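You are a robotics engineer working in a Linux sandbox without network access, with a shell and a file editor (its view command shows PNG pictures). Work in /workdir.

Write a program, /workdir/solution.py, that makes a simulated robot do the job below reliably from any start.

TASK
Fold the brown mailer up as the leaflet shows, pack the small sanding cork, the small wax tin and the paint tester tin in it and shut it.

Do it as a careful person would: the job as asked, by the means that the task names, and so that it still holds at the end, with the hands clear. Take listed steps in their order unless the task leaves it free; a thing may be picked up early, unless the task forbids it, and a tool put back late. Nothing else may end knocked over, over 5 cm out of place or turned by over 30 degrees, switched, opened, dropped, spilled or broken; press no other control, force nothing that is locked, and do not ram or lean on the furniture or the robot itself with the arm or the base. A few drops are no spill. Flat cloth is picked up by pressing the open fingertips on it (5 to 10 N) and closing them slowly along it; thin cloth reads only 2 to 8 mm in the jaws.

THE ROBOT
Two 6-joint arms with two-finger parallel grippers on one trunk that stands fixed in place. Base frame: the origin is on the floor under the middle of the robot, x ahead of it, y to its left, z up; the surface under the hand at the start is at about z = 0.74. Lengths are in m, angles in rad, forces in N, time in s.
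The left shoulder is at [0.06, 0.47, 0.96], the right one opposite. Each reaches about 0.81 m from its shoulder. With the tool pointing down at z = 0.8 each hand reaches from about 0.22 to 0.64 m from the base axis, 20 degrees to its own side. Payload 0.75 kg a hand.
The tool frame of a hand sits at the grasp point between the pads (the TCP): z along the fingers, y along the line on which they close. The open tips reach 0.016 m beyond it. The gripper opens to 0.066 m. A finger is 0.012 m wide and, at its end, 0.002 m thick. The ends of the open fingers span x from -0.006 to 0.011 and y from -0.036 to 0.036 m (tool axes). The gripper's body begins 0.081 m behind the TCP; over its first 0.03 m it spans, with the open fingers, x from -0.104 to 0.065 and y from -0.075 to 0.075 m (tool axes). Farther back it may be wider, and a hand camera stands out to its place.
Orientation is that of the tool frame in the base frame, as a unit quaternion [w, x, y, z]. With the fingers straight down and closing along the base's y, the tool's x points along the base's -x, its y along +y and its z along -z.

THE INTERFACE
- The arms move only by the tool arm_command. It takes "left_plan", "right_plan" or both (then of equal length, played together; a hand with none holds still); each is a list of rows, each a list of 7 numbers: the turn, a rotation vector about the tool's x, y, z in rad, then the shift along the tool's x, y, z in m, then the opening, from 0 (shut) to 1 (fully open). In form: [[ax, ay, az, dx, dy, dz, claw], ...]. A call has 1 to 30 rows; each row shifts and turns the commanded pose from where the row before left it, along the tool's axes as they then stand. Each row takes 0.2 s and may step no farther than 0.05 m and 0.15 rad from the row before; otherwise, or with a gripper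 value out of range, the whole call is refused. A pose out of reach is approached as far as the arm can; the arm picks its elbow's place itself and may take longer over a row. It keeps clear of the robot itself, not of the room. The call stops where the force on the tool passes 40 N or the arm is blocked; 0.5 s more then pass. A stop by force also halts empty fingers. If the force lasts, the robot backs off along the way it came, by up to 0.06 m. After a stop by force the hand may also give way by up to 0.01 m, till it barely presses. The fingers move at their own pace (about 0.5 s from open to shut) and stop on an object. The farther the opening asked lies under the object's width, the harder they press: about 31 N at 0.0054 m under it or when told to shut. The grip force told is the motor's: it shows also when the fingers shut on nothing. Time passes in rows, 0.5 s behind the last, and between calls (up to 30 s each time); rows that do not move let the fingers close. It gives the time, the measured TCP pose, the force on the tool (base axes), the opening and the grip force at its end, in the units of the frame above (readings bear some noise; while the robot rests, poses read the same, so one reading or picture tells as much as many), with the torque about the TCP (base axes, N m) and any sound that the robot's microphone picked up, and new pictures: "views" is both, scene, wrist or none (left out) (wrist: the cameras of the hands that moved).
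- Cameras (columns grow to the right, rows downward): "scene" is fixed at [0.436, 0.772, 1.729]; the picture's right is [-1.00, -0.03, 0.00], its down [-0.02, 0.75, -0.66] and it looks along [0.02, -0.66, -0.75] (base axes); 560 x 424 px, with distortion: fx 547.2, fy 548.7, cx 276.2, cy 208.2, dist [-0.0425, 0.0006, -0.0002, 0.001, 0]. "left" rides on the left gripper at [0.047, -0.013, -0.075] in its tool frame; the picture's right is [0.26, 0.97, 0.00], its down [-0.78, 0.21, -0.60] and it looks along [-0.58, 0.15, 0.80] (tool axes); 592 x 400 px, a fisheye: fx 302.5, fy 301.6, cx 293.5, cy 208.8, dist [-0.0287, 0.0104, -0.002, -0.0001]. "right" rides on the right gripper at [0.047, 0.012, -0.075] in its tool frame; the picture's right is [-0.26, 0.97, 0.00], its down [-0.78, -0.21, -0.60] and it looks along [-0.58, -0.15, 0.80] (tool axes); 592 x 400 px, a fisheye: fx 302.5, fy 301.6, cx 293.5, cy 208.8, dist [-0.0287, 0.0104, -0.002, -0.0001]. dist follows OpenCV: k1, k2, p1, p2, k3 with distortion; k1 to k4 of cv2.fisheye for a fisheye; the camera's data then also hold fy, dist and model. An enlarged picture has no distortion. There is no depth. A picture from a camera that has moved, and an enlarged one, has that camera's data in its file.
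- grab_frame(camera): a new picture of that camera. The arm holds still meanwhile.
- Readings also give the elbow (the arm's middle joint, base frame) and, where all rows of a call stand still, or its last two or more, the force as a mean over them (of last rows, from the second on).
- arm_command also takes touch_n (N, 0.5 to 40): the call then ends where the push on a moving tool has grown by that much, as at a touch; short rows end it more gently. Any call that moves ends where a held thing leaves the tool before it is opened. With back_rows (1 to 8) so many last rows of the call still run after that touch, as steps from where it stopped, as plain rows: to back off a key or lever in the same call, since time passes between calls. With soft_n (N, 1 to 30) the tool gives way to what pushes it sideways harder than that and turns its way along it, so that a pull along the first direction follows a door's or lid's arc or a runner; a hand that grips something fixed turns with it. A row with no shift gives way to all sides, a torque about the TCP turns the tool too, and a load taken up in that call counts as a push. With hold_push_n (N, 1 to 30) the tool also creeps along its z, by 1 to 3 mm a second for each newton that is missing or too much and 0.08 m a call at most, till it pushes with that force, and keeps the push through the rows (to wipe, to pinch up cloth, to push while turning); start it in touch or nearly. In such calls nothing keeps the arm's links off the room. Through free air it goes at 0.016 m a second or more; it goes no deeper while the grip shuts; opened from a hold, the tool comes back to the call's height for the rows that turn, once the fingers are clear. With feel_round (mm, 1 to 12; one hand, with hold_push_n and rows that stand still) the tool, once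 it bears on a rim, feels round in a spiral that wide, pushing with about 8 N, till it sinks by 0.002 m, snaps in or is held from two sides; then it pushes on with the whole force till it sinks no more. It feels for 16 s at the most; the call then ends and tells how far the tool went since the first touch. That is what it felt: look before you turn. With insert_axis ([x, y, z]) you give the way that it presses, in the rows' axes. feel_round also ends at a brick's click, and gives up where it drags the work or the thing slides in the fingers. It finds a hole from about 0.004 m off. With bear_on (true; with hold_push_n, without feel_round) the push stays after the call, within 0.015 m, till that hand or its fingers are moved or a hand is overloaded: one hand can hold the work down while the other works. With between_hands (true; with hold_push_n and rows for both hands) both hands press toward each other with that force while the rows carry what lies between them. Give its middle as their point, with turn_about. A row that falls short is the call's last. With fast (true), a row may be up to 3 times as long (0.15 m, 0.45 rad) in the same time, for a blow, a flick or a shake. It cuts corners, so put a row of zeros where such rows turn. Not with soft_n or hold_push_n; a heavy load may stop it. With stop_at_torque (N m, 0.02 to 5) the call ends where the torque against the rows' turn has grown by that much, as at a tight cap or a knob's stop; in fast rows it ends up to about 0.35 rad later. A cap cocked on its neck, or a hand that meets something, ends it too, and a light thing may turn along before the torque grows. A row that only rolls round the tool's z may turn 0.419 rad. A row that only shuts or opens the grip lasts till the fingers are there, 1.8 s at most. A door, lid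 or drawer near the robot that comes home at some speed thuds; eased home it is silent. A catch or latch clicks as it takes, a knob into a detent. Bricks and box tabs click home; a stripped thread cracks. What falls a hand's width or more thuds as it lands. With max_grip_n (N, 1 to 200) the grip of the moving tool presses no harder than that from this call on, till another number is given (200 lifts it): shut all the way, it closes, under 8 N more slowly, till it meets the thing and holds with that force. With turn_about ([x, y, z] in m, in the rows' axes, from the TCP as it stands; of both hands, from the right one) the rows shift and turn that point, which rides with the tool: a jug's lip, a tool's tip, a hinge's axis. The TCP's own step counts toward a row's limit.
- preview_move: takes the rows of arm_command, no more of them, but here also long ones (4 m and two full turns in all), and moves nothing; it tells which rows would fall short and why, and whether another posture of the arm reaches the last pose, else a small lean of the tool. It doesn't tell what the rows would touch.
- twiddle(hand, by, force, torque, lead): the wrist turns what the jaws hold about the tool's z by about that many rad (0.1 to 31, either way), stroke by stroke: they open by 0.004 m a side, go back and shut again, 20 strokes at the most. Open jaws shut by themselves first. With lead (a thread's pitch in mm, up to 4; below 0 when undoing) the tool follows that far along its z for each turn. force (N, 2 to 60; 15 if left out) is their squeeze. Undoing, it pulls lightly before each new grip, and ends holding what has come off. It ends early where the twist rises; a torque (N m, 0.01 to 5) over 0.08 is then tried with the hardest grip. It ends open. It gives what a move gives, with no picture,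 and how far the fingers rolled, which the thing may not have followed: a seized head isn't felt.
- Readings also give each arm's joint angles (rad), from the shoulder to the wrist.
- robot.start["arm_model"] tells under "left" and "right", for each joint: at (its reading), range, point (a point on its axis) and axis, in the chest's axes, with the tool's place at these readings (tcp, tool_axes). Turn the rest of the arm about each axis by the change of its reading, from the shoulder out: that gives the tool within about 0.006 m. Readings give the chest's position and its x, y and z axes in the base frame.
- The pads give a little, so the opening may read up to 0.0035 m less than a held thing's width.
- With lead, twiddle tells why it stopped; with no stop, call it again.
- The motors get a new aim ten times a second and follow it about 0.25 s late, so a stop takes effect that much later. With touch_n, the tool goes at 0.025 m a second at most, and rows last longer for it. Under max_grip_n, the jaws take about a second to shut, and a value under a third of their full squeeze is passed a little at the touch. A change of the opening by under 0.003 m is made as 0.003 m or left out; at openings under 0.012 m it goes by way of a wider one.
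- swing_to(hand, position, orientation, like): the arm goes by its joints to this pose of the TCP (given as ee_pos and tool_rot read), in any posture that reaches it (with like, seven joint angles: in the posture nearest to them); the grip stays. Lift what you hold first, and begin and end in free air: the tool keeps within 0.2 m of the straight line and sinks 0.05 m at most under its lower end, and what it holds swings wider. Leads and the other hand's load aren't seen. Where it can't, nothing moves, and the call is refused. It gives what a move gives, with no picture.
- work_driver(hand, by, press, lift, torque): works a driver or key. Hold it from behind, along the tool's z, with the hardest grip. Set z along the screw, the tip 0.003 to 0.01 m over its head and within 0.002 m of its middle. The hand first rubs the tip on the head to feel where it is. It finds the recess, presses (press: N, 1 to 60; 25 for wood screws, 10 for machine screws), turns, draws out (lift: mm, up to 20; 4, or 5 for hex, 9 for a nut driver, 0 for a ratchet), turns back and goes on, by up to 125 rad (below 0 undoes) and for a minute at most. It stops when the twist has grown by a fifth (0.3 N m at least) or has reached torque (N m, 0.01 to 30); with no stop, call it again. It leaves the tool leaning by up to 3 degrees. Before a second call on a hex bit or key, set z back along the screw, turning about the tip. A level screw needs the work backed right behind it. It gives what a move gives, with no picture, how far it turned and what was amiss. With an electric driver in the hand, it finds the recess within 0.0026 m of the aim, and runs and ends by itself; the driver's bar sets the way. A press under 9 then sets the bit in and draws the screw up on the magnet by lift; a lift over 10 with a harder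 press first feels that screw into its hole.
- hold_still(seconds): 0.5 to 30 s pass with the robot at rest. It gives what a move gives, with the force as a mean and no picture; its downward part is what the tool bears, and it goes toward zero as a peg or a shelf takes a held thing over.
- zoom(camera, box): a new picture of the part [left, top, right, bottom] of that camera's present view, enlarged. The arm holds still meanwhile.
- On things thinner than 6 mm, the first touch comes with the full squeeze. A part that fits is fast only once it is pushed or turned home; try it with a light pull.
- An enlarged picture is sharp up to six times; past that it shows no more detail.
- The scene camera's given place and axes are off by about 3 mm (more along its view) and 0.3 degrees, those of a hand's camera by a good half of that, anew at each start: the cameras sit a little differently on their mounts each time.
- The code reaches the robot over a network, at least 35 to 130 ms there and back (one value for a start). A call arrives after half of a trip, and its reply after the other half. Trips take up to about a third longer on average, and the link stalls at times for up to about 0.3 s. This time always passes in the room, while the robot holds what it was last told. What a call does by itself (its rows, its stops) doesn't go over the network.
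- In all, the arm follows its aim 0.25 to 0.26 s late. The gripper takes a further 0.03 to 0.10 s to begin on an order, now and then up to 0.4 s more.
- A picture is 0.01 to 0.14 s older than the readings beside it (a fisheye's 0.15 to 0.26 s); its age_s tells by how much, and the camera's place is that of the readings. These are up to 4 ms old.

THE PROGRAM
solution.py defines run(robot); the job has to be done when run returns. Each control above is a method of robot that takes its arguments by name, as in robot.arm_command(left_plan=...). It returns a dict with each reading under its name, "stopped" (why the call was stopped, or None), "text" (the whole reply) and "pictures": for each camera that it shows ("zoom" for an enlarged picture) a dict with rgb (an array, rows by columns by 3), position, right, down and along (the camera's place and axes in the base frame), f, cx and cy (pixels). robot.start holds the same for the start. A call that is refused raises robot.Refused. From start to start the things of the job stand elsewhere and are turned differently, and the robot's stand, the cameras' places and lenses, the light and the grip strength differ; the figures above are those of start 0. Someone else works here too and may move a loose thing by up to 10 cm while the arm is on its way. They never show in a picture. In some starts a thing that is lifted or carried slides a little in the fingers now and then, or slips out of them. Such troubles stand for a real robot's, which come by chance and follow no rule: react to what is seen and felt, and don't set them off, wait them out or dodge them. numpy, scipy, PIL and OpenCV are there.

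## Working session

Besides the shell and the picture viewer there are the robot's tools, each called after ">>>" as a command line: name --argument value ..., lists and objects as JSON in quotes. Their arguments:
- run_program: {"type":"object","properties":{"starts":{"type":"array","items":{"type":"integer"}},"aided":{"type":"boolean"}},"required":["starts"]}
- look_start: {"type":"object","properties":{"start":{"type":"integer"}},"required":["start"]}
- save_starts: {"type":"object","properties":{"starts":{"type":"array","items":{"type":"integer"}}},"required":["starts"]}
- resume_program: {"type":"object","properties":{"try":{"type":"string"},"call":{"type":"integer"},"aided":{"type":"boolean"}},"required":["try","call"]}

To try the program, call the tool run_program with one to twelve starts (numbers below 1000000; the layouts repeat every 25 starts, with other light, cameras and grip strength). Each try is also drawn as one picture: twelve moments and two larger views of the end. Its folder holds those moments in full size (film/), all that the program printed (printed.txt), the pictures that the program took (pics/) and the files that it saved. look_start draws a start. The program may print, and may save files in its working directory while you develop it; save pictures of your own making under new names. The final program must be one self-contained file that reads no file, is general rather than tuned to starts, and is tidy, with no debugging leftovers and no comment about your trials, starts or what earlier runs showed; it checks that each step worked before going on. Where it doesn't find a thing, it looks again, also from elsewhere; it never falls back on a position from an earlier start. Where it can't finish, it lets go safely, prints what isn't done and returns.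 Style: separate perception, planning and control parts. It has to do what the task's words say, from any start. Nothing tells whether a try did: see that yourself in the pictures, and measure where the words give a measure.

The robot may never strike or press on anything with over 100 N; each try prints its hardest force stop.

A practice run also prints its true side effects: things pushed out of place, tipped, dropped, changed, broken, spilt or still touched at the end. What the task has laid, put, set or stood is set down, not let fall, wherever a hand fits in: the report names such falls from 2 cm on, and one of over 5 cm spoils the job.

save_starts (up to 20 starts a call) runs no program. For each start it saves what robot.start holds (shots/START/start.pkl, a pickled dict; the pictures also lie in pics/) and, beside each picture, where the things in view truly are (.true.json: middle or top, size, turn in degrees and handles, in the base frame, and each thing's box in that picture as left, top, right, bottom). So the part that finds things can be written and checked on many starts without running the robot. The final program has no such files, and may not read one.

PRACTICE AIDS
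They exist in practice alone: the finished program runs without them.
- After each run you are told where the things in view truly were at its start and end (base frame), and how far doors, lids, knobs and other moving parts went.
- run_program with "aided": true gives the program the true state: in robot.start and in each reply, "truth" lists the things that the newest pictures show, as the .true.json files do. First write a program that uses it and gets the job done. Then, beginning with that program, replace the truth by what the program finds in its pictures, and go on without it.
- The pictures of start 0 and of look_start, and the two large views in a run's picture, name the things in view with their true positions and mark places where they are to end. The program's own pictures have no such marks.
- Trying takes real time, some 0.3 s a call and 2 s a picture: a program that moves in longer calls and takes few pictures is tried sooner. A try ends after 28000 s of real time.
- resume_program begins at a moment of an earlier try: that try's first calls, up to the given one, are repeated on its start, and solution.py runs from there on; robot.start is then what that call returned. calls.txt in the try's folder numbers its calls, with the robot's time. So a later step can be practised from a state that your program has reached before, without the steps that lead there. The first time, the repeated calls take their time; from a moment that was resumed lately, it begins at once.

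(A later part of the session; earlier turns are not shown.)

```bash
cd /workdir && cat src/d_room.py src/e_control.py
```

```text
# ---- finding a way through free air


def _hand_shape():
    """Spheres (x, y, z, radius) that cover the hand, and for each the jaw that it rides on."""
    finger = [(3, 1.5, 13, 4.5), (2, 3.5, 4, 7), (1, 7, -8, 10), (-1, 11, -22, 14),
              (-9, 14, -40, 13), (9, 14, -40, 13), (-14, 16, -62, 15), (14, 16, -62, 15)]
    spheres = [(x, jaw * y, z, r, jaw) for jaw in (1, -1) for x, y, z, r in finger]
    spheres += [(0, y, -88, 22, 0) for y in range(-60, 61, 24)] + [(0, 0, z, 36, 0) for z in (-120, -155, -195)]
    spheres += [(52, y, -81, 17, 0) for y in (-12, 12)] + [(-90, 0, -118, 35, 0), (-45, 0, -112, 18, 0)]
    return np.array(spheres, float)


HAND_SPHERES = _hand_shape()
FOREARM_SPHERES = np.array([60.0, 120.0, 180.0, 240.0])
ARM_RADII = np.r_[HAND_SPHERES[:, 3], np.full(len(FOREARM_SPHERES), 40.0)]


def hand_spheres(step):
    return apply(step.pose, HAND_SPHERES[:, :3] + np.outer(HAND_SPHERES[:, 4], step.opening / 2 * EY))


def arm_spheres(side, q, opening):
    axes, points, T = _links(side, q)
    return np.vstack([hand_spheres(Step(T, opening)), points[3] - np.outer(FOREARM_SPHERES, axes[3])])


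def hand_gap(step, blocks):
    centres = hand_spheres(step)
    beyond = [np.maximum(np.abs(apply(inverse(frame), centres)) - half, 0) for frame, half in blocks]
    return min(((np.linalg.norm(b, axis=1) - HAND_SPHERES[:, 3]).min() for b in beyond), default=np.inf)


def block(frame, low, high):
    """An obstacle: the pose of its middle and its half sizes."""
    low, high = np.array(low, float), np.array(high, float)
    return frame @ pose(p=(low + high) / 2), (high - low) / 2


def mailer_blocks(mailer):
    return [block(mailer.frame @ mailer.placement(name), [*panel.polygon.min(0), 0], [*panel.polygon.max(0), CARD])
            for name, panel in PANELS.items()]


TABLE = block(np.eye(4), (-500, -1500, 0), (1500, 1500, TABLE_Z))
STAND = block(np.eye(4), (-200, -700, 770), (195, 700, 848))  # the robot's own
BACK_OF_TABLE = block(np.eye(4), (660, -1500, 0), (1500, 1500, TABLE_Z + 300))
FIXED_BLOCKS = [TABLE, STAND, BACK_OF_TABLE]


class Room:
    """What one arm has to keep clear of."""

    def __init__(self, side, opening, blocks, other_arm):
        self.side, self.opening, self.other_arm = side, opening, other_arm
        self.into = np.array([inverse(frame) for frame, _ in FIXED_BLOCKS + blocks])
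        self.half = np.array([half for _, half in FIXED_BLOCKS + blocks])

    def gaps(self, way):
        centres = np.array([arm_spheres(self.side, q, self.opening) for q in way])
        local = (centres.reshape(-1, 3) @ self.into[:, :3, :3].reshape(-1, 3).T).reshape(*centres.shape[:2], -1, 3)
        beyond = np.maximum(np.abs(local + self.into[:, :3, 3]) - self.half, 0)
        to_blocks = np.sqrt((beyond**2).sum(3).min(2))
        to_arm = (cdist(centres.reshape(-1, 3), self.other_arm) - ARM_RADII).min(1).reshape(to_blocks.shape)
        return (np.minimum(to_blocks, to_arm) - ARM_RADII).min(1)

    def way(self, start, goal, wanted=20.0):
        """Joint angles, row by row, from `start` to `goal`: a short way that keeps its distance."""
        end_gaps = self.gaps([start, goal])

        def judge(vias):
            way = joint_rows([start, *vias, goal])
            rows = np.arange(len(way))
            due = np.minimum(wanted, np.minimum(end_gaps[0] + 3 * rows, end_gaps[1] + 3 * rows[::-1]))
            gaps = self.gaps(way)
            lack = np.maximum(due - gaps, 0)
            return len(way) + (lack**2).sum() / 10, lack.max(), gaps.min(), vias

        best = judge([])
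        rng = np.random.default_rng(0)
        for attempt in range(400):
            if best[1] < 4 and (attempt == 0 or attempt > 80):
                break
            if attempt % 2 and len(best[3]):
                vias = best[3] + rng.normal(0, 0.06, (2, 6))
            else:
                vias = np.linspace(start, goal, 6)[[1, 4]] + rng.normal(0, 0.2, (2, 6)) - [0, 0.15, 0, 0, 0, 0]
            best = min(best, judge(np.clip(vias, TRAVEL_LOW, TRAVEL_HIGH)), key=lambda verdict: verdict[0])
        if best[2] < min(0.0, end_gaps.min() - 3):
            raise Trouble(f"there is no free way for the {NAME[self.side]} hand")
        return joint_rows([start, *best[3], goal])


TRAVEL_LOW, TRAVEL_HIGH = JOINT_LOW + [0.1, 0.1, 0.4, 0.1, 0.3, 0.1], JOINT_HIGH - 0.1


def joint_rows(corners):
    rows = [corners[0]]
    for a, b in zip(corners, corners[1:]):
        rows += list(np.linspace(a, b, 2 + int((np.abs(b - a) * [18, 18, 14, 8, 9, 7]).max()))[1:])
    return np.array(rows)


# ======================================================================================
# Control
# ======================================================================================


class Servo:
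    """How far a command must lead the soft, sticky joints. A Kalman filter refines it in free air.

    The state: the error of the reckoned command pose, then for each joint a factor on its friction,
    a factor on its sag, and a drifting remainder.
    """

    FRICTION = np.array([2.0, 1.3, 3.0, 2.0, 4.0, 2.0]) / 1000
    FRICTION_PER_LEVER = np.array([0.0, 2.75, 1.3, 3.0, 3.0, 0.0]) / 1e5
    SAG_PER_LEVER = np.array([0.0, 4.35, 2.4, 8.0, 8.0, 0.0]) / 1e5
    STIFFNESS = np.array([70.0, 300.0, 250.0, 20.0, 100.0, 10.0]) * 1000  # N mm per rad
    NOISE = np.repeat([0.7, 0.004], 3)
    DRIFT = np.repeat([0.0, 0.0, 0.0, 0.0004], 6)

    def __init__(self, side, q):
        self.side = side
        self.factors = np.repeat([1.0, 1.0, 0.0], 6)
        self.covariance = np.diag(np.repeat([0.0, 0.2, 0.2, 0.001], 6) ** 2)
        self.restart(q)

    def restart(self, q):
        """Takes the pose at `q` as a rough guess of the robot's present command."""
        self.aim, self.sense, self.strain = q, np.zeros(6), np.zeros(6)
        self.command = forward(self.side, q)
        self.anchor = self.command[:3, 3]
        self.covariance[:6], self.covariance[:, :6] = 0.0, 0.0
        self.covariance[:6, :6] = np.diag(np.repeat([6.0, 0.025], 3) ** 2)

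    def _lead_terms(self):
        lever = jacobian(self.side, self.aim, [0, 0, -130])[2]
        friction = self.sense * (self.FRICTION + self.FRICTION_PER_LEVER * np.abs(lever))
        return np.hstack([np.diag(friction), np.diag(self.SAG_PER_LEVER * lever), np.eye(6)])

    def command_for(self, aim, push):
        strain = jacobian(self.side, aim)[:3].T @ push / self.STIFFNESS
        self.sense = np.clip(self.sense + (aim - self.aim + 0.15 * (strain - self.strain)) / 0.0006, -1, 1)
        self.aim, self.strain = aim, strain
        return forward(self.side, aim + self._lead_terms() @ self.factors + strain)

    def learn(self, q):
        """Takes in where the joints came to rest after a move through free air."""
        J = jacobian(self.side, q)
        spread = np.eye(6)
        spread[:3, 3:] = np.cross(np.eye(3), apply(self.command, TIP) - self.anchor).T
        H = np.hstack([spread, -J @ self._lead_terms()])
        P = self.covariance + np.diag(self.DRIFT**2)
        S = H @ P @ H.T + np.diag(self.NOISE**2)
        surprise = J @ (q - self.aim)
        if surprise @ np.linalg.solve(S, surprise) > 60:
            self.covariance = P + np.diag((3 * self.DRIFT) ** 2)
            return
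        gain = np.linalg.solve(S, H @ P).T
        change = gain @ surprise
        self.covariance = P - gain @ S @ gain.T
        self.factors += change[6:]
        self.command = shifted(nudge(change) @ shifted(self.command, -self.anchor), self.anchor)


class Arm:
    """One arm: its readings, its calibration and the step that it was last sent to."""

    def __init__(self, side, reply):
        self.side = side
        self.offsets = np.zeros(6)
        self.read(reply)
        self.servo = Servo(side, self.q)
        self.opening, self.push = self.width, np.zeros(3)

    def read(self, reply):
        name, s = NAME[self.side], -self.side
        q = np.array(reply[name + "_joint angles"])[[0, 1, 3, 4, 5, 6]] * [s, 1, 1, s, 1, s]
        missing = 1000 * np.array(reply[name + "_ee_pos"]) - forward(self.side, q)[:3, 3]
        self.q = q + np.linalg.pinv(jacobian(self.side, q, np.zeros(3))[:3]) @ missing
        self.width = 1000 * reply[name + "_width"]
        self.force = np.array(reply[name + "_ft_force"])

    @property
    def pose(self):
        return forward(self.side, self.q + self.offsets)

    @property
    def goal(self):
        return Step(forward(self.side, self.servo.aim + self.offsets), self.opening, self.push)

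    @property
    def spheres(self):
        return arm_spheres(self.side, self.q + self.offsets, self.width)

    @property
    def miss(self):
        """From where the fingertips were sent to where they are."""
        return apply(self.pose, TIP) - apply(self.goal.pose, TIP)

    def joints_for(self, T):
        q = solve_arm(self.side, T)
        if q is None:
            raise Trouble(f"the {NAME[self.side]} hand cannot reach {np.round(T[:3, 3])}")
        return q

    def command_for(self, step):
        self.opening, self.push = step.opening, step.push
        return self.servo.command_for(self.joints_for(step.pose) - self.offsets, step.push)

    def row_to(self, command):
        change = inverse(self.servo.command) @ command
        self.servo.command = command
        claw = np.clip(self.opening / FULL_OPENING, 0, 1)
        return [float(x) for x in (*rotvec(change[:3, :3]), *change[:3, 3] / 1000, claw)]

    def stopped(self):
        """A stop leaves the arm at rest where it is, under a command that has to be guessed anew."""
        self.servo.restart(self.q)
        self.servo.command = self.servo.command_for(self.q, np.zeros(3))
        self.push = np.zeros(3)


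def rows_between(A, B, speed, turn_speed=0.13):
    way = np.linalg.norm(apply(B, TIP) - apply(A, TIP))
    angle = np.linalg.norm(rotvec(A[:3, :3].T @ B[:3, :3]))
    return max(1, int(np.ceil(max(way / speed, angle / turn_speed))))


class Rig:
    """Moves the hands along true poses, given in the base frame."""

    def __init__(self, robot):
        self.robot = robot
        self.arms = {side: Arm(side, robot.start) for side in SIDES}
        self.clicks = 0
        pictures = robot.start["pictures"]
        self.scene = View(pictures["scene"])
        mounts = {side: inverse(arm.pose) @ View.reported_frame(pictures[NAME[side]]) for side, arm in self.arms.items()}
        self.calibration = Calibration({side: np.zeros(6) for side in SIDES}, mounts, self.scene.frame)

    def calibrate(self, calibration):
        self.calibration, self.scene.frame = calibration, calibration.scene
        for side, arm in self.arms.items():
            arm.offsets = calibration.offsets[side]

    def move(self, side, steps, speed=12.0, free=False, carrying=False):
        self.follow({side: steps}, speed, free, carrying)

    def follow(self, paths, speed=12.0, free=False, carrying=False):
        """Takes each hand in `paths` straight from step to step, all in time; `speed` is in mm a row.

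        `free` says that the hands touch nothing at the end.
        """
        dense = {side: [self.arms[side].goal] for side in paths}
        for steps in zip(*paths.values()):
            legs = [(dense[side][-1], step) for side, step in zip(paths, steps)]
            rows = max(rows_between(a.pose, b.pose, speed) for a, b in legs)
            for side, (a, b) in zip(paths, legs):
                dense[side] += [a.toward(b, (i + 1) / rows) for i in range(rows)]
        self._play({side: steps[1:] for side, steps in dense.items()}, free, carrying)

    def travel(self, side, step, blocks, carrying=False):
        """Takes a hand through free air to its step, round the `blocks` and the other arm."""
        arm, other = self.arms[side], self.arms[-side]
        if np.allclose(step.pose, arm.goal.pose, atol=1e-3) and step.opening == arm.opening:
            return
        room = Room(side, max(step.opening, arm.width), blocks, other.spheres)
        way = room.way(arm.servo.aim + arm.offsets, arm.joints_for(step.pose))
        self._play({side: [Step(forward(side, q), step.opening) for q in way[1:]]}, True, carrying)

    def wait(self, seconds):
        self._read(self.robot.hold_still(seconds=seconds))

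    def hand_view(self, side):
        arm, picture = self.arms[side], self.robot.grab_frame(camera=NAME[side])["pictures"][NAME[side]]
        return View(picture, self.calibration.camera(side, arm.q), self._spheres(), side, arm.q)

    def scene_view(self, point, radius):
        """The scene camera's view, enlarged to show what lies within `radius` of a point."""
        scene = self.scene
        half = radius * scene.focal / np.linalg.norm(point - scene.frame[:3, 3]) * [1, 0.75]
        corners = np.clip(scene.project(point) + [-half, half], 0, scene.rgb.shape[1::-1])
        reply = self.robot.zoom(camera="scene", box=[int(c) for c in corners.ravel()])
        return View(reply["pictures"]["zoom"], scene.frame, self._spheres())

    def _spheres(self):
        return {side: arm.spheres for side, arm in self.arms.items()}

    def _play(self, paths, free, carrying):
        arms = [self.arms[side] for side in paths]
        for arm in arms:
            for step in paths[arm.side]:
                arm.joints_for(step.pose)
        plans, step_of_row = {arm.side: [] for arm in arms}, []
        for number, steps in enumerate(zip(*paths.values())):
            aims = [arm.servo.aim for arm in arms]
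            legs = [(arm.servo.command, arm.command_for(step)) for arm, step in zip(arms, steps)]
            swing = np.abs(np.subtract(aims, [arm.servo.aim for arm in arms])).max()
            rows = max(1 + int(swing / 0.25), *(rows_between(A, B, 45.0, 0.148) for A, B in legs))
            step_of_row += [number] * rows
            for arm, (A, B) in zip(arms, legs):
                plans[arm.side] += [arm.row_to(blend(A, B, (i + 1) / rows)) for i in range(rows)]
        for first in range(0, len(step_of_row), 30):
            reply = self.robot.arm_command(**{NAME[side] + "_plan": plan[first:first + 30] for side, plan in plans.items()})
            self._read(reply)
            why = reply["stopped"] or ("from this posture" in reply["text"] and "the arm could not follow")
            if why:
                rest = {side: [arm.goal] * (step_of_row[-1] + 1) for side, arm in self.arms.items()} | paths
                for arm in self.arms.values():
                    arm.stopped()
                # Card that slides through loose jaws is reported as a lost load, too.
                if "left the tool" not in why or carrying:
                    raise Trouble(why)
                reached = step_of_row[first + int(re.search(r"row (\d+)", why)[1]) - 1]
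                return self._play({side: steps[reached:] for side, steps in rest.items()}, False, carrying)
        if free and "out of reach" not in reply["text"]:
            for arm in arms:
                arm.servo.learn(arm.q)

    def _read(self, reply):
        self.clicks += str(reply.get("heard")).count("click")
        for arm in self.arms.values():
            arm.read(reply)
```

```bash
cd /workdir && cat src/f_job.py
```

```text
# ======================================================================================
# The job
# ======================================================================================


class Unfinished(Exception):
    """The job has to be given up."""


class Hands:
    """The hands at the table: how they move about the work, hold it, look at it and carry things."""

    def __init__(self, robot):
        self.rig = Rig(robot)
        self.calibrator = Calibrator(self.rig.calibration)
        self.mailer = None
        self.places = {}
        self.holds = {}  # for a hand that holds the mailer, the name of its hold

    def achieve(self, what, done, act, tries=4):
        """Repeats an action until its aim is seen to be reached."""
        for _ in range(tries):
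            if done():
                return
            try:
                act()
            except Trouble as trouble:
                print(f"While trying to {what}: {trouble}.")
                self.let_go()
                self.look(self.mailer.folds)
        if not done():
            raise Unfinished(what)

    # ---- moving; steps are given for the left hand in the mailer's frame

    def in_base(self, side, step):
        return step.mirrored(side).placed(self.mailer.frame)

    def now(self, side):
        arm = self.rig.arms[side]
        return Step(inverse(self.mailer.frame) @ arm.pose, arm.opening).mirrored(side)

    def thing_blocks(self, but=None):
        return [thing_block(thing, place) for thing, place in self.places.items() if thing != but]

    def blocks(self):
        return (mailer_blocks(self.mailer) if self.mailer else []) + self.thing_blocks()

    def do(self, side, steps, speed=12.0, free=False):
        self.rig.move(side, [self.in_base(side, step) for step in steps], speed, free)

    def travel(self, side, step):
        self.release(side)
        self.rig.travel(side, self.in_base(side, step), self.blocks())

    def approach(self, side, step, distance=70.0):
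        self.travel(side, backed_off(step, distance).moved(distance / 3 * EZ))
        self.do(side, [backed_off(step, distance / 2), step], 25, free=True)

    def withdraw(self, side, distance=70.0, opening=None):
        step = self.now(side)
        if opening is not None:
            step = step.opened(opening)
            self.do(side, [step])
        self.do(side, [backed_off(step, distance / 2), backed_off(step, distance).moved(distance / 3 * EZ)], 25, free=True)

    def press(self, side, step):
        """Sets the fingertips down and leaves them pushing. Returns how much higher than planned they rest."""
        self.approach(side, step.moved(10 * EZ))
        self.do(side, [step.moved(EZ), step.pushing(6 * unit(step.push))], 5)
        higher = self.now(side).lowest[2] - step.lowest[2]
        self.do(side, [step.moved(higher * EZ).pushing(step.push)])
        return higher

    # ---- holding

    def hold_down(self, side, hold):
        if self.holds.get(side) != hold.__name__:
            self.release(*SIDES)
            self.press(side, hold())
            self.holds[side] = hold.__name__
            self.look()

    def hold_panel(self, side, name, grip, force, frame=None):
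        """Grips a standing panel, takes the mailer to `frame` by it, and bears down on it."""
        if self.holds.get(side) != name:
            self.release(*SIDES)
            first, last = grip(self.mailer.folds_from(side))
            self.approach(side, first.opened(26))
            self.do(side, [first])
            self.holds[side] = name
            if frame is not None:
                self.mailer = Mailer(frame, self.mailer.folds)
            self.do(side, [last, last.pushing(-force * EZ)], 15)

    def release(self, *sides):
        holding = [side for side in sides if self.holds.pop(side, None)]
        for side in holding:
            self.lift_off(side)
        if holding:
            self.look()

    def lift_off(self, side):
        self.do(side, [self.now(side)])
        step = self.now(side).opened(max(self.rig.arms[side].opening, 26))
        self.do(side, [step, step.moved(6 * EZ)], 6)
        self.withdraw(side)

    def let_go(self):
        """Opens both hands and draws them back from wherever they are."""
        self.holds = {}
        for side, arm in self.rig.arms.items():
            if self.mailer and self.now(side).lowest[2] < 190:
                try:
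                    self.withdraw(side, 60, min(arm.width + 16, FULL_OPENING))
                except Trouble as trouble:
                    print(f"While letting go: {trouble}.")

    # ---- looking

    def views_from(self, lookout):
        """What all cameras show, with the free hands at a lookout."""
        for side in SIDES:
            if side not in self.holds:
                self.rig.travel(side, lookout.mirrored(side), self.blocks())
        self.rig.wait(0.5)
        region = (apply(self.mailer.frame, [20, 0, 50]), 270) if self.mailer else (BENCH[:3, 3], 1000)
        return [self.rig.hand_view(side) for side in SIDES] + [self.rig.scene_view(*region)]

    def view_from(self, side, step):
        self.rig.travel(side, step, self.blocks())
        self.rig.wait(0.5)
        return self.rig.hand_view(side)

    def find_blank(self):
        for lookout in LOOKOUTS:
            frame = find_blank(self.views_from(lookout))
            if frame is not None:
                self.mailer = Mailer(frame)
                return
        raise Unfinished("find the mailer")

    def calibrate(self, extra_height):
        """Learns from views of the flat blank where the joints and the cameras truly are."""
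        views = self.views_from(LOOKOUTS[0])
        for side in SIDES:
            self.rig.travel(-side, ASIDE.mirrored(-side), self.blocks())
            views += [self.view_from(side, step) for step in calibration_views(side, self.mailer.frame, extra_height)]
        self.rig.calibrate(self.calibrator.refined(views, self.mailer.frame))
        self.look()

    def look(self, expected=None):
        """Measures the mailer anew; `expected` has the folds that have been worked on."""
        self.mailer = self.mailer.folded(expected or {})
        for lookout in LOOKOUTS:
            seen = fit_mailer(self.views_from(lookout), self.mailer, list(expected or {}))
            if seen is not None:
                self.mailer = seen
                return
        raise Unfinished("make out the mailer")

    def seek(self, things, side):
        """Finds things anew: first from where the hand on `side` stands, then from all over the table."""
        last = self.places.get(things[0], BENCH)[:3, 3]
        stations = [(side, self.rig.arms[side].goal)] + search_views(last)
        for side, step in stations:
            view = self.view_from(side, step)
            found = {thing: find_thing(thing, view, self.mailer, self.places.get(thing)) for thing in things}
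            self.places |= {thing: place for thing, place in found.items() if place is not None}
            things = [thing for thing in things if found[thing] is None]
            if not things:
                return
        raise Unfinished("find the " + " and the ".join(thing.name for thing in things))

    # ---- carrying

    def carry(self, thing, side, plan):
        """Takes a thing along the steps (base frame) that `plan` makes for its place. Returns the last, with the jaws eased."""
        rig, arm = self.rig, self.rig.arms[side]

        def hover():
            steps = plan(self.places[thing])
            if steps is None:
                raise Trouble(f"there is no way to carry the {thing.name} from where it lies")
            rig.travel(side, hovering(steps[0]), self.blocks())
            return steps

        hover()
        self.seek([thing], side)
        grip, *way, end = hover()
        rig.move(side, [grip.opened(FULL_OPENING)], 20, free=True)
        rig.move(side, [grip, grip])
        if abs(arm.width - thing.width) > 7:
            raise Trouble(f"the jaws missed the {thing.name}")
        try:
            rig.move(side, way + [end.moved(12 * EZ)], 22, carrying=True)
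        except Trouble:
            if arm.width > thing.width / 2:
                rig.move(side, [arm.goal.resting_at(way[-1].lowest[2]), grip.resting_at(way[-1].lowest[2]), grip], carrying=True)
            raise
        rig.move(side, [end], 6)
        rig.move(side, [end.opened(thing.width + 8)])
        return arm.goal


class Job(Hands):
    def run(self):
        for stage in (self.survey, self.make_room, self.fold_walls, self.fold_ears, self.fold_sides, self.pack_things, self.shut):
            stage()
        print("The mailer is folded, packed and shut.")

    def survey(self):
        self.find_blank()
        self.calibrate(50)
        self.seek(THINGS, LEFT)

    def make_room(self):
        for thing in sorted(THINGS, key=lambda thing: -self.places[thing][1, 3]):
            self.achieve(f"set the {thing.name} aside", lambda: not in_the_way(self.places[thing]), lambda: self.set_aside(thing), 6)
        self.bring_to(NEAR_BENCH)
        self.calibrate(0)

    def fold_walls(self):
        for end in (BACK, FRONT):
            self.fold(WALL_AT[end], 72, lambda: self.stand_wall_up(end))
            self.bring_to(BENCH)

    def fold_ears(self):
        for side in (RIGHT, LEFT):
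            self.fold_flaps(side, [(EAR_AT[end], side) for end in (BACK, FRONT)], flap_hold, 80)

    def fold_sides(self):
        for side in (LEFT, RIGHT):
            self.fold(("outer", side), 82, lambda: self.lock_side(side))

    def pack_things(self):
        for thing in THINGS:
            self.achieve(f"pack the {thing.name}", lambda: in_the_box(self.places[thing], self.mailer), lambda: self.pack(thing), 6)

    def shut(self):
        self.fold("lid", 84, self.shut_lid)

    def fold(self, name, least, act, tries=4):
        self.achieve(f"fold the {label(name)}", lambda: self.mailer.folds[name] >= least, act, tries)

    # ---- making room

    def set_aside(self, thing):
        """Parks a thing beside the work; one that lies too far off for that is first brought nearer."""
        blocks = self.thing_blocks(but=thing)
        for side, spots in ((LEFT, PARKING), (LEFT, HANDOVER), (RIGHT, HANDOVER)):
            spots = [spot for spot in spots if not any(is_near(spot, frame, 95, 360) for frame, _ in blocks)]
            if transfer(thing, self.places[thing], side, spots, blocks):
                self.rig.travel(-side, ASIDE.mirrored(-side), self.blocks())
                spots = bare_spots(self.view_from(side, looking_down(side, np.mean(spots, axis=0)[:3, 3])), spots)
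                if transfer(thing, self.places[thing], side, spots, blocks):
                    break
        end = self.carry(thing, side, lambda place: transfer(thing, place, side, spots, blocks))
        self.rig.move(side, [backed_off(end, 30), hovering(end)], 20, free=True)
        self.places[thing] = on_table(*apply(end.pose, TIP)[:2], 0)
        self.seek([thing], side)

    def bring_to(self, target):
        move = self.drag if self.mailer.folds["front"] < 45 else self.shift
        self.achieve("bring the mailer into place", lambda: is_near(self.mailer.frame, target), lambda: move(target), 8)

    def drag(self, target):
        self.release(*SIDES)
        paths, frame = drag(self.mailer, target)
        for side, path in paths.items():
            higher = self.press(side, path[0].placed(inverse(self.mailer.frame)).mirrored(side))
            path[:] = [step.moved(higher * EZ).pushing(step.push) for step in path]
        self.rig.follow(paths, 10)
        self.mailer = Mailer(frame, self.mailer.folds)
        self.holds = dict.fromkeys(paths, "drag")
        self.release(*SIDES)

    def shift(self, target):
        self.release(*SIDES)
        self.hold_panel(LEFT if self.mailer.frame[1, 3] > -30 else RIGHT, "front wall", front_hold, 0, target)
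        self.release(*SIDES)

    # ---- folding

    def nip(self, side, u, edge_v, radius, top):
        """Lifts a flap off the table by its cut edge, far enough for the crease to keep some of it."""
        level = self.press(side, at_edge(np.array([u, edge_v + 5, 0])).pushing(-EZ))
        start = np.array([u, edge_v + 1, level])
        butting = at_edge(start)
        self.do(side, [butting.pushing(push) for push in ([0, -2.5, -1], [0, -3, -8], [0, -NIP_FORCE, -6])], 1.5)
        start += (self.now(side).pose - butting.pose)[:3, 3] * [0, 1, 1]
        self.do(side, nip_arc(start, radius, top), 14)
        self.do(side, [self.now(side).moved([0, 15, 10])])
        self.withdraw(side)

    def nip_ear(self, end):
        self.hold_down(LEFT, floor_hold)
        self.nip(RIGHT, end * 78, EAR_END_V, 49, 36)
        self.look({(EAR_AT[end], RIGHT): 11})

    def raise_wall(self, end):
        ear, top = (EAR_AT[end], RIGHT), 80 if end == BACK else 58
        self.fold(ear, 6, lambda: self.nip_ear(end), 6)
        self.hold_down(LEFT, floor_hold)
        start, *wedge = under_ear(end)
        self.approach(RIGHT, start)
        self.do(RIGHT, wedge, 8)
        self.do(RIGHT, wall_raised(end, np.linspace(0, top, 5)))
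        self.do(RIGHT, wall_raised(end, [0.7 * top, kept(top)]))
        self.withdraw(RIGHT, opening=32)
        self.look({WALL_AT[end]: kept(top), ear: 24})

    def stand_wall_up(self, end):
        """Bends a wall far over by one of its ears, so that it springs back to about upright."""
        wall, ear = WALL_AT[end], (EAR_AT[end], RIGHT)
        self.fold(wall, 17, lambda: self.raise_wall(end))
        self.release(*SIDES)
        grip = wall_led(end, self.mailer.folds[wall], self.mailer.folds[ear])
        self.approach(RIGHT, grip.opened(36))
        self.do(RIGHT, [grip])
        over, back = wall_overbent(end, self.mailer)
        self.rig.move(RIGHT, over)
        self.rig.wait(10)
        self.rig.move(RIGHT, back)
        self.mailer = Mailer(BENCH, self.mailer.folds)
        self.withdraw(RIGHT, 80, 36)
        self.look({wall: 81, ear: 0})

    def turn_flap(self, side, name, hold, top, seconds):
        self.hold_down(-side, hold)
        folds, flap = self.mailer.folds_from(side), as_left(name, side)
        self.approach(side, flap_held(folds, flap, folds[flap]).opened(24))
        self.do(side, [flap_held(folds, flap, folds[flap])])
        self.do(side, [flap_held(folds, flap, angle) for angle in np.linspace(folds[flap], top, 7)])
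        self.rig.wait(seconds)
        rest = kept(top, seconds)
        self.do(side, [flap_held(folds, flap, angle) for angle in np.linspace(top, rest, 4)])
        self.withdraw(side, 60, 24)
        self.look({name: rest})

    def crimp_flap(self, side, name, hold):
        self.fold(name, 55, lambda: self.turn_flap(side, name, hold, 122, 6))
        self.hold_down(-side, hold)
        start, *sweep = crimp(self.mailer.folds_from(side), as_left(name, side))
        self.approach(side, start, 40)
        self.do(side, sweep[:5])
        self.do(side, sweep[5:])
        self.rig.wait(0.8)
        self.do(side, [step.pushing([0, 0, 0]) for step in sweep[-2::-1]] + [start])
        self.withdraw(side, 45)
        self.look({name: 90})

    def fold_flaps(self, side, names, hold, least):
        for name in names:
            self.fold(name, 55, lambda: self.turn_flap(side, name, hold, 122, 6))
        for name in names:
            self.fold(name, least, lambda: self.crimp_flap(side, name, hold))

    def hold_for_side(self, side):
        if self.holds.get(-side) != "front wall":
            self.hold_panel(-side, "front wall", front_hold, 16, SIDE_BENCH[side])
            self.look({"front": 90})

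    def nip_side(self, side):
        self.hold_for_side(side)
        self.nip(side, -10, INNER_END_V, 58, 46)
        self.look({("top", side): 6, ("inner", side): 6})

    def raise_side(self, side):
        self.achieve(f"lift the {NAME[side]} side", lambda: side_lift(self.mailer, side) > 6, lambda: self.nip_side(side), 6)
        self.hold_for_side(side)
        start, *steps = side_raised()
        self.approach(side, start)
        self.do(side, steps[:3], 8)
        self.do(side, steps[3:])
        self.rig.wait(4)
        self.do(side, steps[9:4:-1])
        self.withdraw(side)
        self.look({("outer", side): 46, ("top", side): 25, ("inner", side): 10})

    def lock_side(self, side):
        """Rolls a side over the ears and seats its tabs."""
        self.fold(("outer", side), 28, lambda: self.raise_side(side))
        if self.mailer.folds["outer", -side] > 80:
            self.hold_for_side(side)
        else:
            self.hold_panel(-side, "back ear", back_ear_hold, 8)
            self.look({"back": 87})
        steps = side_rolled()
        self.travel(side, steps[0].moved([0, 35, 5]))
        clicks = self.rig.clicks
        self.do(side, steps[:9])
        self.do(side, steps[9:13])
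        self.do(side, steps[13:])
        easing, rubbing = tabs_seated()
        for _ in range(7):
            self.do(side, easing)
            if self.rig.clicks >= clicks + 2:
                break
            self.do(side, rubbing, 2)
        self.do(side, side_released(), 15, free=True)
        self.withdraw(side)
        self.look({(name, side): angle for name, angle in (("outer", 90), ("top", 83), ("inner", 97))})

    # ---- packing and shutting

    def pack(self, thing):
        self.release(*SIDES)
        self.bring_to(PACKING_BENCH)
        self.rig.travel(RIGHT, ASIDE.mirrored(RIGHT), self.blocks())
        frame, blocks = self.mailer.frame, self.thing_blocks(but=thing) + mailer_blocks(self.mailer)
        if not grasps(thing, self.places[thing], LEFT, [(BERTHS[thing].tilt, 0)], blocks):
            self.set_aside(thing)
        end = self.carry(thing, LEFT, lambda place: stowing(thing, place, frame, blocks))
        step = pushed_out(end.placed(inverse(frame)), BERTHS[thing])
        self.do(LEFT, [step], 4)
        self.do(LEFT, [backed_off(step, 40), backed_off(step, 85)], 15, free=True)
        self.places[thing] = shifted(frame, CARD * EZ)
        self.seek([thing], LEFT)
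        self.look()

    def shut_lid(self):
        for side in (RIGHT, LEFT):
            self.fold_flaps(side, [("wing", side)], rim_hold, 86)
        self.fold("tuck", 42, lambda: self.turn_flap(LEFT, "tuck", rim_hold, 95, 10))
        self.hold_down(RIGHT, rim_hold)
        start, *steps = lid_tucked(self.mailer.folds["lid"], self.mailer.folds["tuck"])
        self.travel(LEFT, start.moved([40, 20, 30]))
        self.do(LEFT, [start.moved([10, 0, 8])], free=True)
        self.do(LEFT, [start] + steps, 6)
        self.do(LEFT, [lid_pressed(angle) for angle in (80, 85, 90)] + [lid_pressed(90).pushing(-8 * EZ)] * 2, 4)
        self.rig.wait(10)
        self.do(LEFT, [lid_pressed(angle) for angle in (85, 75, 60)], 5)
        self.withdraw(LEFT)
        self.mailer = self.mailer.folded({"lid": 90, "tuck": 90})
        self.lift_off(RIGHT)
        self.holds = {}
        self.rig.wait(5)
        self.look({"lid": 90, "tuck": 90})


def run(robot):
    job = Job(robot)
    try:
        job.run()
    except (Unfinished, Trouble, robot.Refused) as reason:
        job.let_go()
        print(f"The job is not done: I could not {reason}." if isinstance(reason, Unfinished) else f"The job is not done: {reason}.")
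```

```bash
cd /workdir && cat exp/dev.py exp/full.py; ls runs | tail -12; ls tools old old/*
```

```text
# ---- development helpers (never in the final program)
import pickle,os,time
T0=time.time()
np.set_printoptions(precision=1,suppress=True,linewidth=200)
class Spy:
    def __init__(s,robot,n0=0): s.r=robot; s.start=robot.start; s.Refused=robot.Refused; s.n=n0; s.last=robot.start; s.th={}; s.t=0; s._t(robot.start)
    def _t(s,r):
        s.t=int(r.get('t') or s.t)
        for t in r.get('truth',[]): s.th[t['name'].replace('brown mailer ','')]=dict(t,n=s.n)
    def __getattr__(s,k):
        def f(**kw):
            s.n+=1; r=getattr(s.r,k)(**kw); s.last=r; s._t(r)
            ex={a:b for a,b in r.items() if a not in('text','t','truth','pictures','stops so far') and not a.startswith(('stopped ','left_','right_','chest','left joints','right joints')) and b}
            if ex: LOG('  call',s.n,str(ex)[:190])
            return r
        return f
    def ang(s,*names):
        return ' '.join(f"{n}={s.th[n]['now']:.0f}{'' if s.th[n]['n']==s.n else '?'}" for n in (names or [k for k,v in s.th.items() if abs(v.get('now',0))>1]) if n in s.th)
    def box(s):
        t=s.th['brown mailer']; b=np.r_[np.array(t['centre'])*1000,t['yaw'],t['tilt']]
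        if abs(b-s.__dict__.get('_b',0)).max()<1.5: return ''
        s._b=b; return 'box %d %d %d yaw %d tilt %d'%tuple(b)
def LOG(*a):
    with open('log.txt','a') as f: f.write(' '.join(map(str,a))+'\n')
_half=[(-101.5,0),(-104.5,7.4),(-112,10.5),(-112,85),(-109.2,85),(-108.2,109.3),(-93.7,133.7),(-61,133.7),(-57,129.7),(-55,129.7),(-55,146.2),(-51,146.2),(-48,207.7),(-39,207.7),(-37,210.7),(-20,210.7),(-18,207.7),(18,207.7),(20,210.7),(37,210.7),(39,207.7),(48,207.7),(51,146.2),(55,146.2),(55,129.7),(57,129.7),(61,133.7),(93.7,133.7),(108.2,109.3),(109.2,85),(112,85),(112,77),(114,77),(116,87.3),(122.3,97.3),(130.7,107),(143,116.7),(158,125.3),(191.7,125.3),(208.5,77),(216,77),(216,72.3),(246.7,72.3),(254.4,70.8),(260.8,66.4),(265.2,60),(266.7,52.3)]
def _outline():
    poly=np.array(_half+[(u,-v) for u,v in _half[:0:-1]]); P=[];N=[]
    for a,b in zip(poly,np.roll(poly,-1,0)):
        L=np.linalg.norm(b-a); n=int(L/4)
        if L>=9:
            for s in (np.arange(n)+.5)/n: P.append([*(a+(b-a)*s),CARD]); N.append(np.array([-(b-a)[1],(b-a)[0],0])/L)
    return np.array(P),np.array(N)
def match_flat(view,M):
    P,N=_outline(); T=np.cross(N,EZ)
    im=cv2.GaussianBlur(view.rgb.astype(np.float32),(0,0),0.7); s=im.sum(2); dm=im[...,0]-im[...,2]; ch=dm/(s+60)
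    ok=cv2.erode((cv2.GaussianBlur(s,(0,0),2)>230).astype(np.uint8),np.ones((7,7))).astype(np.float32)
    C0=inverse(M)@view.frame; x=np.zeros(6)
    for it,rng in enumerate([40,40,40,30,20,12,8,5,4,4]):
        C=C0@nudge(x); p=view.project(P,C); t=unit(view.project(P+T*.1,C)-p); n=np.c_[-t[:,1],t[:,0]]
        n*=np.sign(((view.project(P+N*.1,C)-p)*n).sum(1))[:,None]
        ds=np.arange(-rng,rng+.1,.25 if rng<10 else 1); q=p[:,None]+n[:,None]*ds[None,:,None]
        I=ch if rng>10 else dm/500
        g=(sample(I,q-n[:,None]*1.2)-sample(I,q+n[:,None]*1.2))*sample(ok,q)
        j=g.argmax(1); good=(g.max(1)>0.03)&(j>0)&(j<len(ds)-1); tg=p+n*ds[j][:,None]
        f=lambda x: np.r_[((view.project(P[good],C0@nudge(x))-tg[good])*n[good]).sum(1),x[:3]/(.3 if it<3 else 3 if it<6 else 100)]
        r=least_squares(f,x,loss='cauchy',f_scale=max(0.5,rng/8),x_scale=[1]*3+[.005]*3); x=r.x
    return P[good],tg[good],n[good],np.median(abs(r.fun))
TN={'front':'front wall','back':'back wall','lid':'lid','tuck':'tuck flap'}
for _s in SIDES:
    for _a,_b in (('front ear',)*2,('back ear',)*2,('outer','outer wall'),('top','wall top'),('inner','inner wall'),('wing','lid wing')): TN[_a,_s]=NAME[_s]+' '+_b
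def short(n): return n if isinstance(n,str) else ''.join(w[0] for w in n[0].split())+'LR'[n[1]<0]
def true_mailer(R):
    t=R.th['brown mailer']; return Mailer(on_table(t['centre'][0]*1000,t['centre'][1]*1000,t['yaw']+90),{k:R.th[v]['now'] for k,v in TN.items() if v in R.th})
def changes(R):
    old=R.__dict__.setdefault('_a',{}); o=[]
    for k,v in TN.items():
        if v in R.th and abs(R.th[v]['now']-old.get(k,0))>1: old[k]=R.th[v]['now']; o.append(f'{short(k)}={old[k]:.0f}')
    return ' '.join(o)+' '+R.box()
class _P(pickle.Pickler):
    def persistent_id(s,o):
        if isinstance(o,Spy): return 'robot'
        if isinstance(o,type) and globals().get(o.__name__) is o and o.__module__==Rig.__module__: return o.__name__
def save(job,name):
    R=job.rig.robot
    with open(f'ck_{name}.pkl','wb') as f: _P(f).dump((R.n,R.th,job))
    pass
def restore(robot):
    import base64,io
    R=Spy(robot)
    class U(pickle.Unpickler):
        def persistent_load(s,p): return R if p=='robot' else globals()[p]
    R.n,th,job=U(io.BytesIO(base64.b64decode(CK))).load(); R.th=th|R.th
    return job
SG=np.array([100,600,400,30,150,30.])
THN={CORK:'small sanding cork',WAX:'small wax tin',PAINT:'paint tester tin'}
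G={}
def true_place(R,th):
    t=R.th.get(THN[th])
    return t and shifted(on_table(t['centre'][0]*1000,t['centre'][1]*1000,t['yaw']-90),EZ*(t['foot_top_z'][0]*1000-740))
def record(kind,views,**k):
    R=G['R']; V=[]
    for v in views: V.append(dict(v.__dict__,rgb=cv2.imencode('.png',v.rgb)[1].tobytes())); [V[-1].pop(x) for x in list(V[-1]) if x not in('rgb','arms','side','q','focal','centre','model','dist','frame')]
    m=true_mailer(R); j=G['job']
    pickle.dump(dict(k,kind=kind,views=V,frame=m.frame,folds=m.folds,th=R.th,n=R.n,prior=j.mailer and (j.mailer.frame,j.mailer.folds),holds=j.holds,places={t.name:p for t,p in j.places.items()},cal=tuple(j.rig.calibration)),open(f'rec_{R.n:04d}_{kind}.pkl','wb'))
class TrueCalibrator:
    def __init__(s,c): s.c=c; s.obs=[]
    def refined(s,views,frame):
        record('cal',views); s.k=min(s.__dict__.get('k',-1)+1,1); M=true_mailer(G['R']).frame; c=s.c
        for v in views:
            if v.side is None: continue
            try: P,tg,n,e=match_flat(v,M)
            except Exception as ex: LOG(repr(ex)); continue
            v.rgb=None
            if e<.35 and len(P)>60: s.obs.append((v,(M,P,s.k),tg,n))
        sig=np.r_[np.tile([.03]*6+[1.]*3+[.003]*3,2),[.1,.1,.2]*2]
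        mk=lambda x: Calibration({sd:y[:6] for sd,y in zip(SIDES,x[:24].reshape(2,12))},{sd:c.mounts[sd]@nudge(y[6:]) for sd,y in zip(SIDES,x[:24].reshape(2,12))},c.scene)
        def res(x):
            k=mk(x); return np.concatenate([x/sig*4]+[((v.project(apply(P[0]@pose(turn(EZ,x[26+3*P[2]]),(*x[24+3*P[2]:][:2],0)),P[1]),k.camera(v.side,v.q))-tg)*n).sum(1) for v,P,tg,n in s.obs])
        x=least_squares(res,np.zeros(30),x_scale=sig,loss='soft_l1',f_scale=3).x
        r=least_squares(res,x,x_scale=sig,loss='cauchy'); LOG('calib',len(s.obs),r.x/sig,'%.2f'%np.median(abs(r.fun)))
        return mk(r.x)
def use_truth():
    def fb(views): record('blank',views); return true_mailer(G['R']).frame
    def fm(views,m,loose): record('fit',views,loose=loose); return true_mailer(G['R'])
    def ft(th,view,m,near): record('thing',[view]); return true_place(G['R'],th)
    def bs(view,spots): record('bare',[view],spots=spots); return spots
    globals().update(find_blank=fb,fit_mailer=fm,find_thing=ft,bare_spots=bs,Calibrator=TrueCalibrator)
def _hook():
    follow=Rig.follow
    def f(s,paths,*a,**k):
        try: follow(s,paths,*a,**k)
        finally:
            for side,steps in paths.items():
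                R=s.robot; A=s.arms[side]; F=G['job'].mailer.frame; Q=F[:3,:3].T*np.array([[1],[side],[1]]); ch=changes(R)
                if ch.strip() or np.linalg.norm(A.miss)>4: LOG('   ',R.n,NAME[side][0],(Q@(apply(steps[-1].pose,TIP)-F[:3,3])).round().astype(int),'m',(Q@A.miss).round().astype(int),'f',(Q@(A.push+np.linalg.lstsq(jacobian(side,A.q)[:3].T/SG[:,None],A.servo.STIFFNESS*(A.servo.aim-A.q)/SG,rcond=None)[0])).round().astype(int),'w%.0f'%A.width,ch)
    Rig.follow=f
    def wrap(name,ck):
        g=getattr(Job,name)
        def h(s,*a,**k):
            R=s.rig.robot
            if ck=='stage': s.stage=name
            if ck: save(s,'%04d'%R.n)
            LOG('#',R.n,name,*[getattr(x,'__name__',getattr(x,'name',x)) for x in a if not isinstance(x,np.ndarray)],'| t',R.t,'real',int(time.time()-T0),changes(R))
            return g(s,*a,**k)
        setattr(Job,name,h)
    for n in STAGES: wrap(n,'stage')
    for n in 'set_aside drag shift nip_ear raise_wall stand_wall_up turn_flap crimp_flap nip_side raise_side lock_side pack shut_lid'.split(): wrap(n,True)
    for n in ('let_go',): wrap(n,False)
    seek=Job.seek
    def sk(s,things,side):
        seek(s,things,side); R=s.rig.robot
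        for th in things:
            t=R.th.get(THN[th])
            if t: LOG('    seen',th.name,np.array(t['centre'])*1000,t['yaw'],t['tilt'],'in box',apply(inverse(true_mailer(R).frame),np.array(t['centre'])*1000).round() if s.stage=='pack_things' else '')
    Job.seek=sk
STAGES='survey make_room fold_walls fold_ears fold_sides pack_things shut'.split()
_hook()
def print(*a): LOG('!!',*a)
def dev_run(robot,until=None,before=None):
    import traceback
    if 'CK' in globals(): job=restore(robot)
    else: job=Job(Spy(robot)); job.stage='survey'; job.rig.scene.rgb=np.broadcast_to(np.zeros((),bool),job.rig.scene.rgb.shape[:2]+(0,))
    G.update(job=job,R=job.rig.robot)
    try:
        if before: before(job)
        for st in STAGES[STAGES.index(job.stage):]:
            getattr(job,st)()
            if st==until: break
        LOG('DONE',G['R'].n,G['R'].t,'real',int(time.time()-T0),changes(G['R'])); save(job,'%04d'%G['R'].n)
    except Exception: LOG('FAILED',G['R'].n,traceback.format_exc()[-700:])
def run(robot):
    use_truth(); dev_run(robot)
053_start19
054_start19
055_start104
056_start104
057_start100
057_start104
057_start108
057_start111
057_start113
057_start117
057_start122
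057_start123
old/dev.py
old/dev_054.py

old:
dev.py
dev_054.py
exp
src
src_054

old/exp:
e1.py
e10.py
e11.py
e12.py
e13.py
e14.py
e15.py
e16.py
e17.py
e18.py
e19.py
e2.py
e20.py
e21.py
e22.py
e23.py
e24.py
e25.py
e26.py
e27.py
e28.py
e29.py
e3.py
e30.py
e31.py
e32.py
e33.py
e34.py
e4.py
e5.py
e6.py
e7.py
e8.py
e9.py
lib1.py
lib2.py

old/src:
a_geom.py
b_model.py
c_percept.py
d_control.py

old/src_054:
a_geom.py
b_model.py
c_percept.py
d_plan.py
d_room.py
e_control.py
f_job.py

tools:
c1.py
c2.py
c3.py
c4.py
c5.py
c6.py
cal0.py
cal1.py
cam.py
clear.py
dry.py
dryclear.py
ed.py
fit0.py
grid.py
grip0.py
jm.py
kp.py
kp2.py
mont.py
opt.py
plat.py
plot.py
rect0.py
s1.py
s10.py
s11.py
s12.py
s13.py
s14.py
s2.py
s3.py
s4.py
s5.py
s6.py
s7.py
s8.py
s9.py
t1.py
top.py
truthgeo.py
```

```bash
cd /workdir && cat runs/057_start100/log.txt | cut -c1-200; grep -n -A22 "^def nip" old/exp/lib1.py old/exp/e2[2-8].py | head -80
```

```text
# 0 survey | t 0 real 0  box 345 -193 741 yaw -85 tilt 0
calib 12 [  0.5   0.   -0.4  -2.4  -0.3   0.1   1.4  -3.5   2.6  -1.5  -1.1  -0.   -0.5   0.    0.    0.2   0.6  -1.1  -0.5   1.1   0.   -0.4  -0.4  -0.1  -0.1 -37.3  -2.9   0.    0.    0. ] 0.26
    seen sanding cork [631.  61. 749.] 108.0 0 in box 
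    seen wax tin [469.  51. 750.] -54.0 0 in box 
    seen paint tester tin [619. 216. 753.] -112.0 0 in box 
# 54 make_room | t 98 real 120  
# 54 set_aside paint tester tin | t 98 real 120  
    seen paint tester tin [619. 216. 753.] -112.0 0 in box 
    seen paint tester tin [325. 398. 753.] -120.0 0 in box 
# 69 set_aside sanding cork | t 125 real 149  
    seen sanding cork [631.  61. 749.] 108.0 0 in box 
    seen sanding cork [368.  26. 752.] 122.0 4 in box 
# 83 set_aside sanding cork | t 147 real 175  
    seen sanding cork [368.  26. 752.] 122.0 4 in box 
    seen sanding cork [324. 506. 749.] 150.0 0 in box 
# 97 set_aside wax tin | t 173 real 204  
    seen wax tin [469.  51. 750.] -54.0 0 in box 
    seen wax tin [402. 453. 750.] -74.0 0 in box 
# 111 drag | t 198 real 231  
    120 l [ -8 330   6] m [-2 -1  2] f [  3  -4 -10] w20  box 318 -30 742 yaw -89 tilt 0
    120 r [-38 -62   7] m [6 7 1] f [  1  -7 -10] w20  
    122 l [  2 134  14] m [-1  0  0] f [ 0 -1 -2] w26  box 317 -28 741 yaw -89 tilt 0
# 132 drag | t 229 real 274  
    141 l [ -8 162   7] m [-1 -2  1] f [ 0  2 -4] w20  box 314 -9 742 yaw -89 tilt 0
    141 r [-15 108   7] m [9 7 0] f [-2 -4 -8] w20  
    145 r [  8 141   7] m [ 2 -1  1] f [0 0 1] w20  box 314 -7 742 yaw -89 tilt 0
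calib 24 [  0.4  -0.   -0.3  -2.4  -0.3   0.2   1.   -3.7   3.3  -1.5  -0.1  -1.1  -0.4  -0.    0.1   0.3   0.5  -1.1  -0.7   1.3  -0.4  -0.3  -0.2  -0.1 -10.5 -38.9  -3.   11.2 -41.6  -4.3] 0.28
# 199 fold_walls | t 349 real 401  
# 199 stand_wall_up 1 | t 349 real 401  
# 199 raise_wall 1 | t 349 real 401  
# 199 nip_ear 1 | t 349 real 401  
    212 r [ 78 103   5] m [ -6 -11   1] f [ 0 -3 -7] w62  
    213 r [78 83 30] m [-15 -16  -2] f [-1  2  2] w62  
# 220 nip_ear 1 | t 375 real 442  
    225 r [ 78 103   5] m [-3 -6  2] f [  1  -5 -11] w62  
    226 r [78 88 30] m [-14 -15  -2] f [ 1 -1 -2] w62  
# 233 nip_ear 1 | t 393 real 473  
    238 r [ 78 103   5] m [-14 -18   3] f [ 3 -3 -7] w62  
    239 r [78 76 32] m [-15 -15  -1] f [0 1 1] w62  
# 246 nip_ear 1 | t 411 real 504  
    251 r [ 78 103   5] m [-15 -19   2] f [ 2 -1 -4] w62  
    252 r [78 75 31] m [-15 -15  -3] f [0 0 1] w62  
# 259 nip_ear 1 | t 429 real 536  
    264 r [ 78 103   5] m [-15 -19   3] f [ 3 -3 -7] w62  
    265 r [78 75 32] m [-14 -15  -1] f [0 0 0] w62  
# 272 nip_ear 1 | t 448 real 567  
    277 r [ 78 103   5] m [-15 -20   3] f [ 3 -3 -9] w62  
    278 r [78 73 32] m [-15 -15  -2] f [0 0 1] w62  
FAILED 285 ", line 1413, in <lambda>
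    self.fold(wall, 17, lambda: self.raise_wall(end))
                                ~~~~~~~~~~~~~~~^^^^^
  File "solution.py", line 1669, in h
    return g(s,*a,**k)
  File "solution.py", line 1400, in raise_wall
    self.fold(ear, 6, lambda: self.nip_ear(end), 6)
    ~~~~~~~~~^^^^^^^^^^^^^^^^^^^^^^^^^^^^^^^^^^^^^^
  File "solution.py", line 1341, in fold
    self.achieve(f"fold the {label(name)}", lambda: self.mailer.folds[name] >= least, act, tries)
    ~~~~~~~~~~~~^^^^^^^^^^^^^^^^^^^^^^^^^^^^^^^^^^^^^^^^^^^^^^^^^^^^^^^^^^^^^^^^^^^^^^^^^^^^^^^^^
  File "solution.py", line 1129, in achieve
    raise Unfinished(what)
<run_path>.Unfinished: fold the right back ear
```

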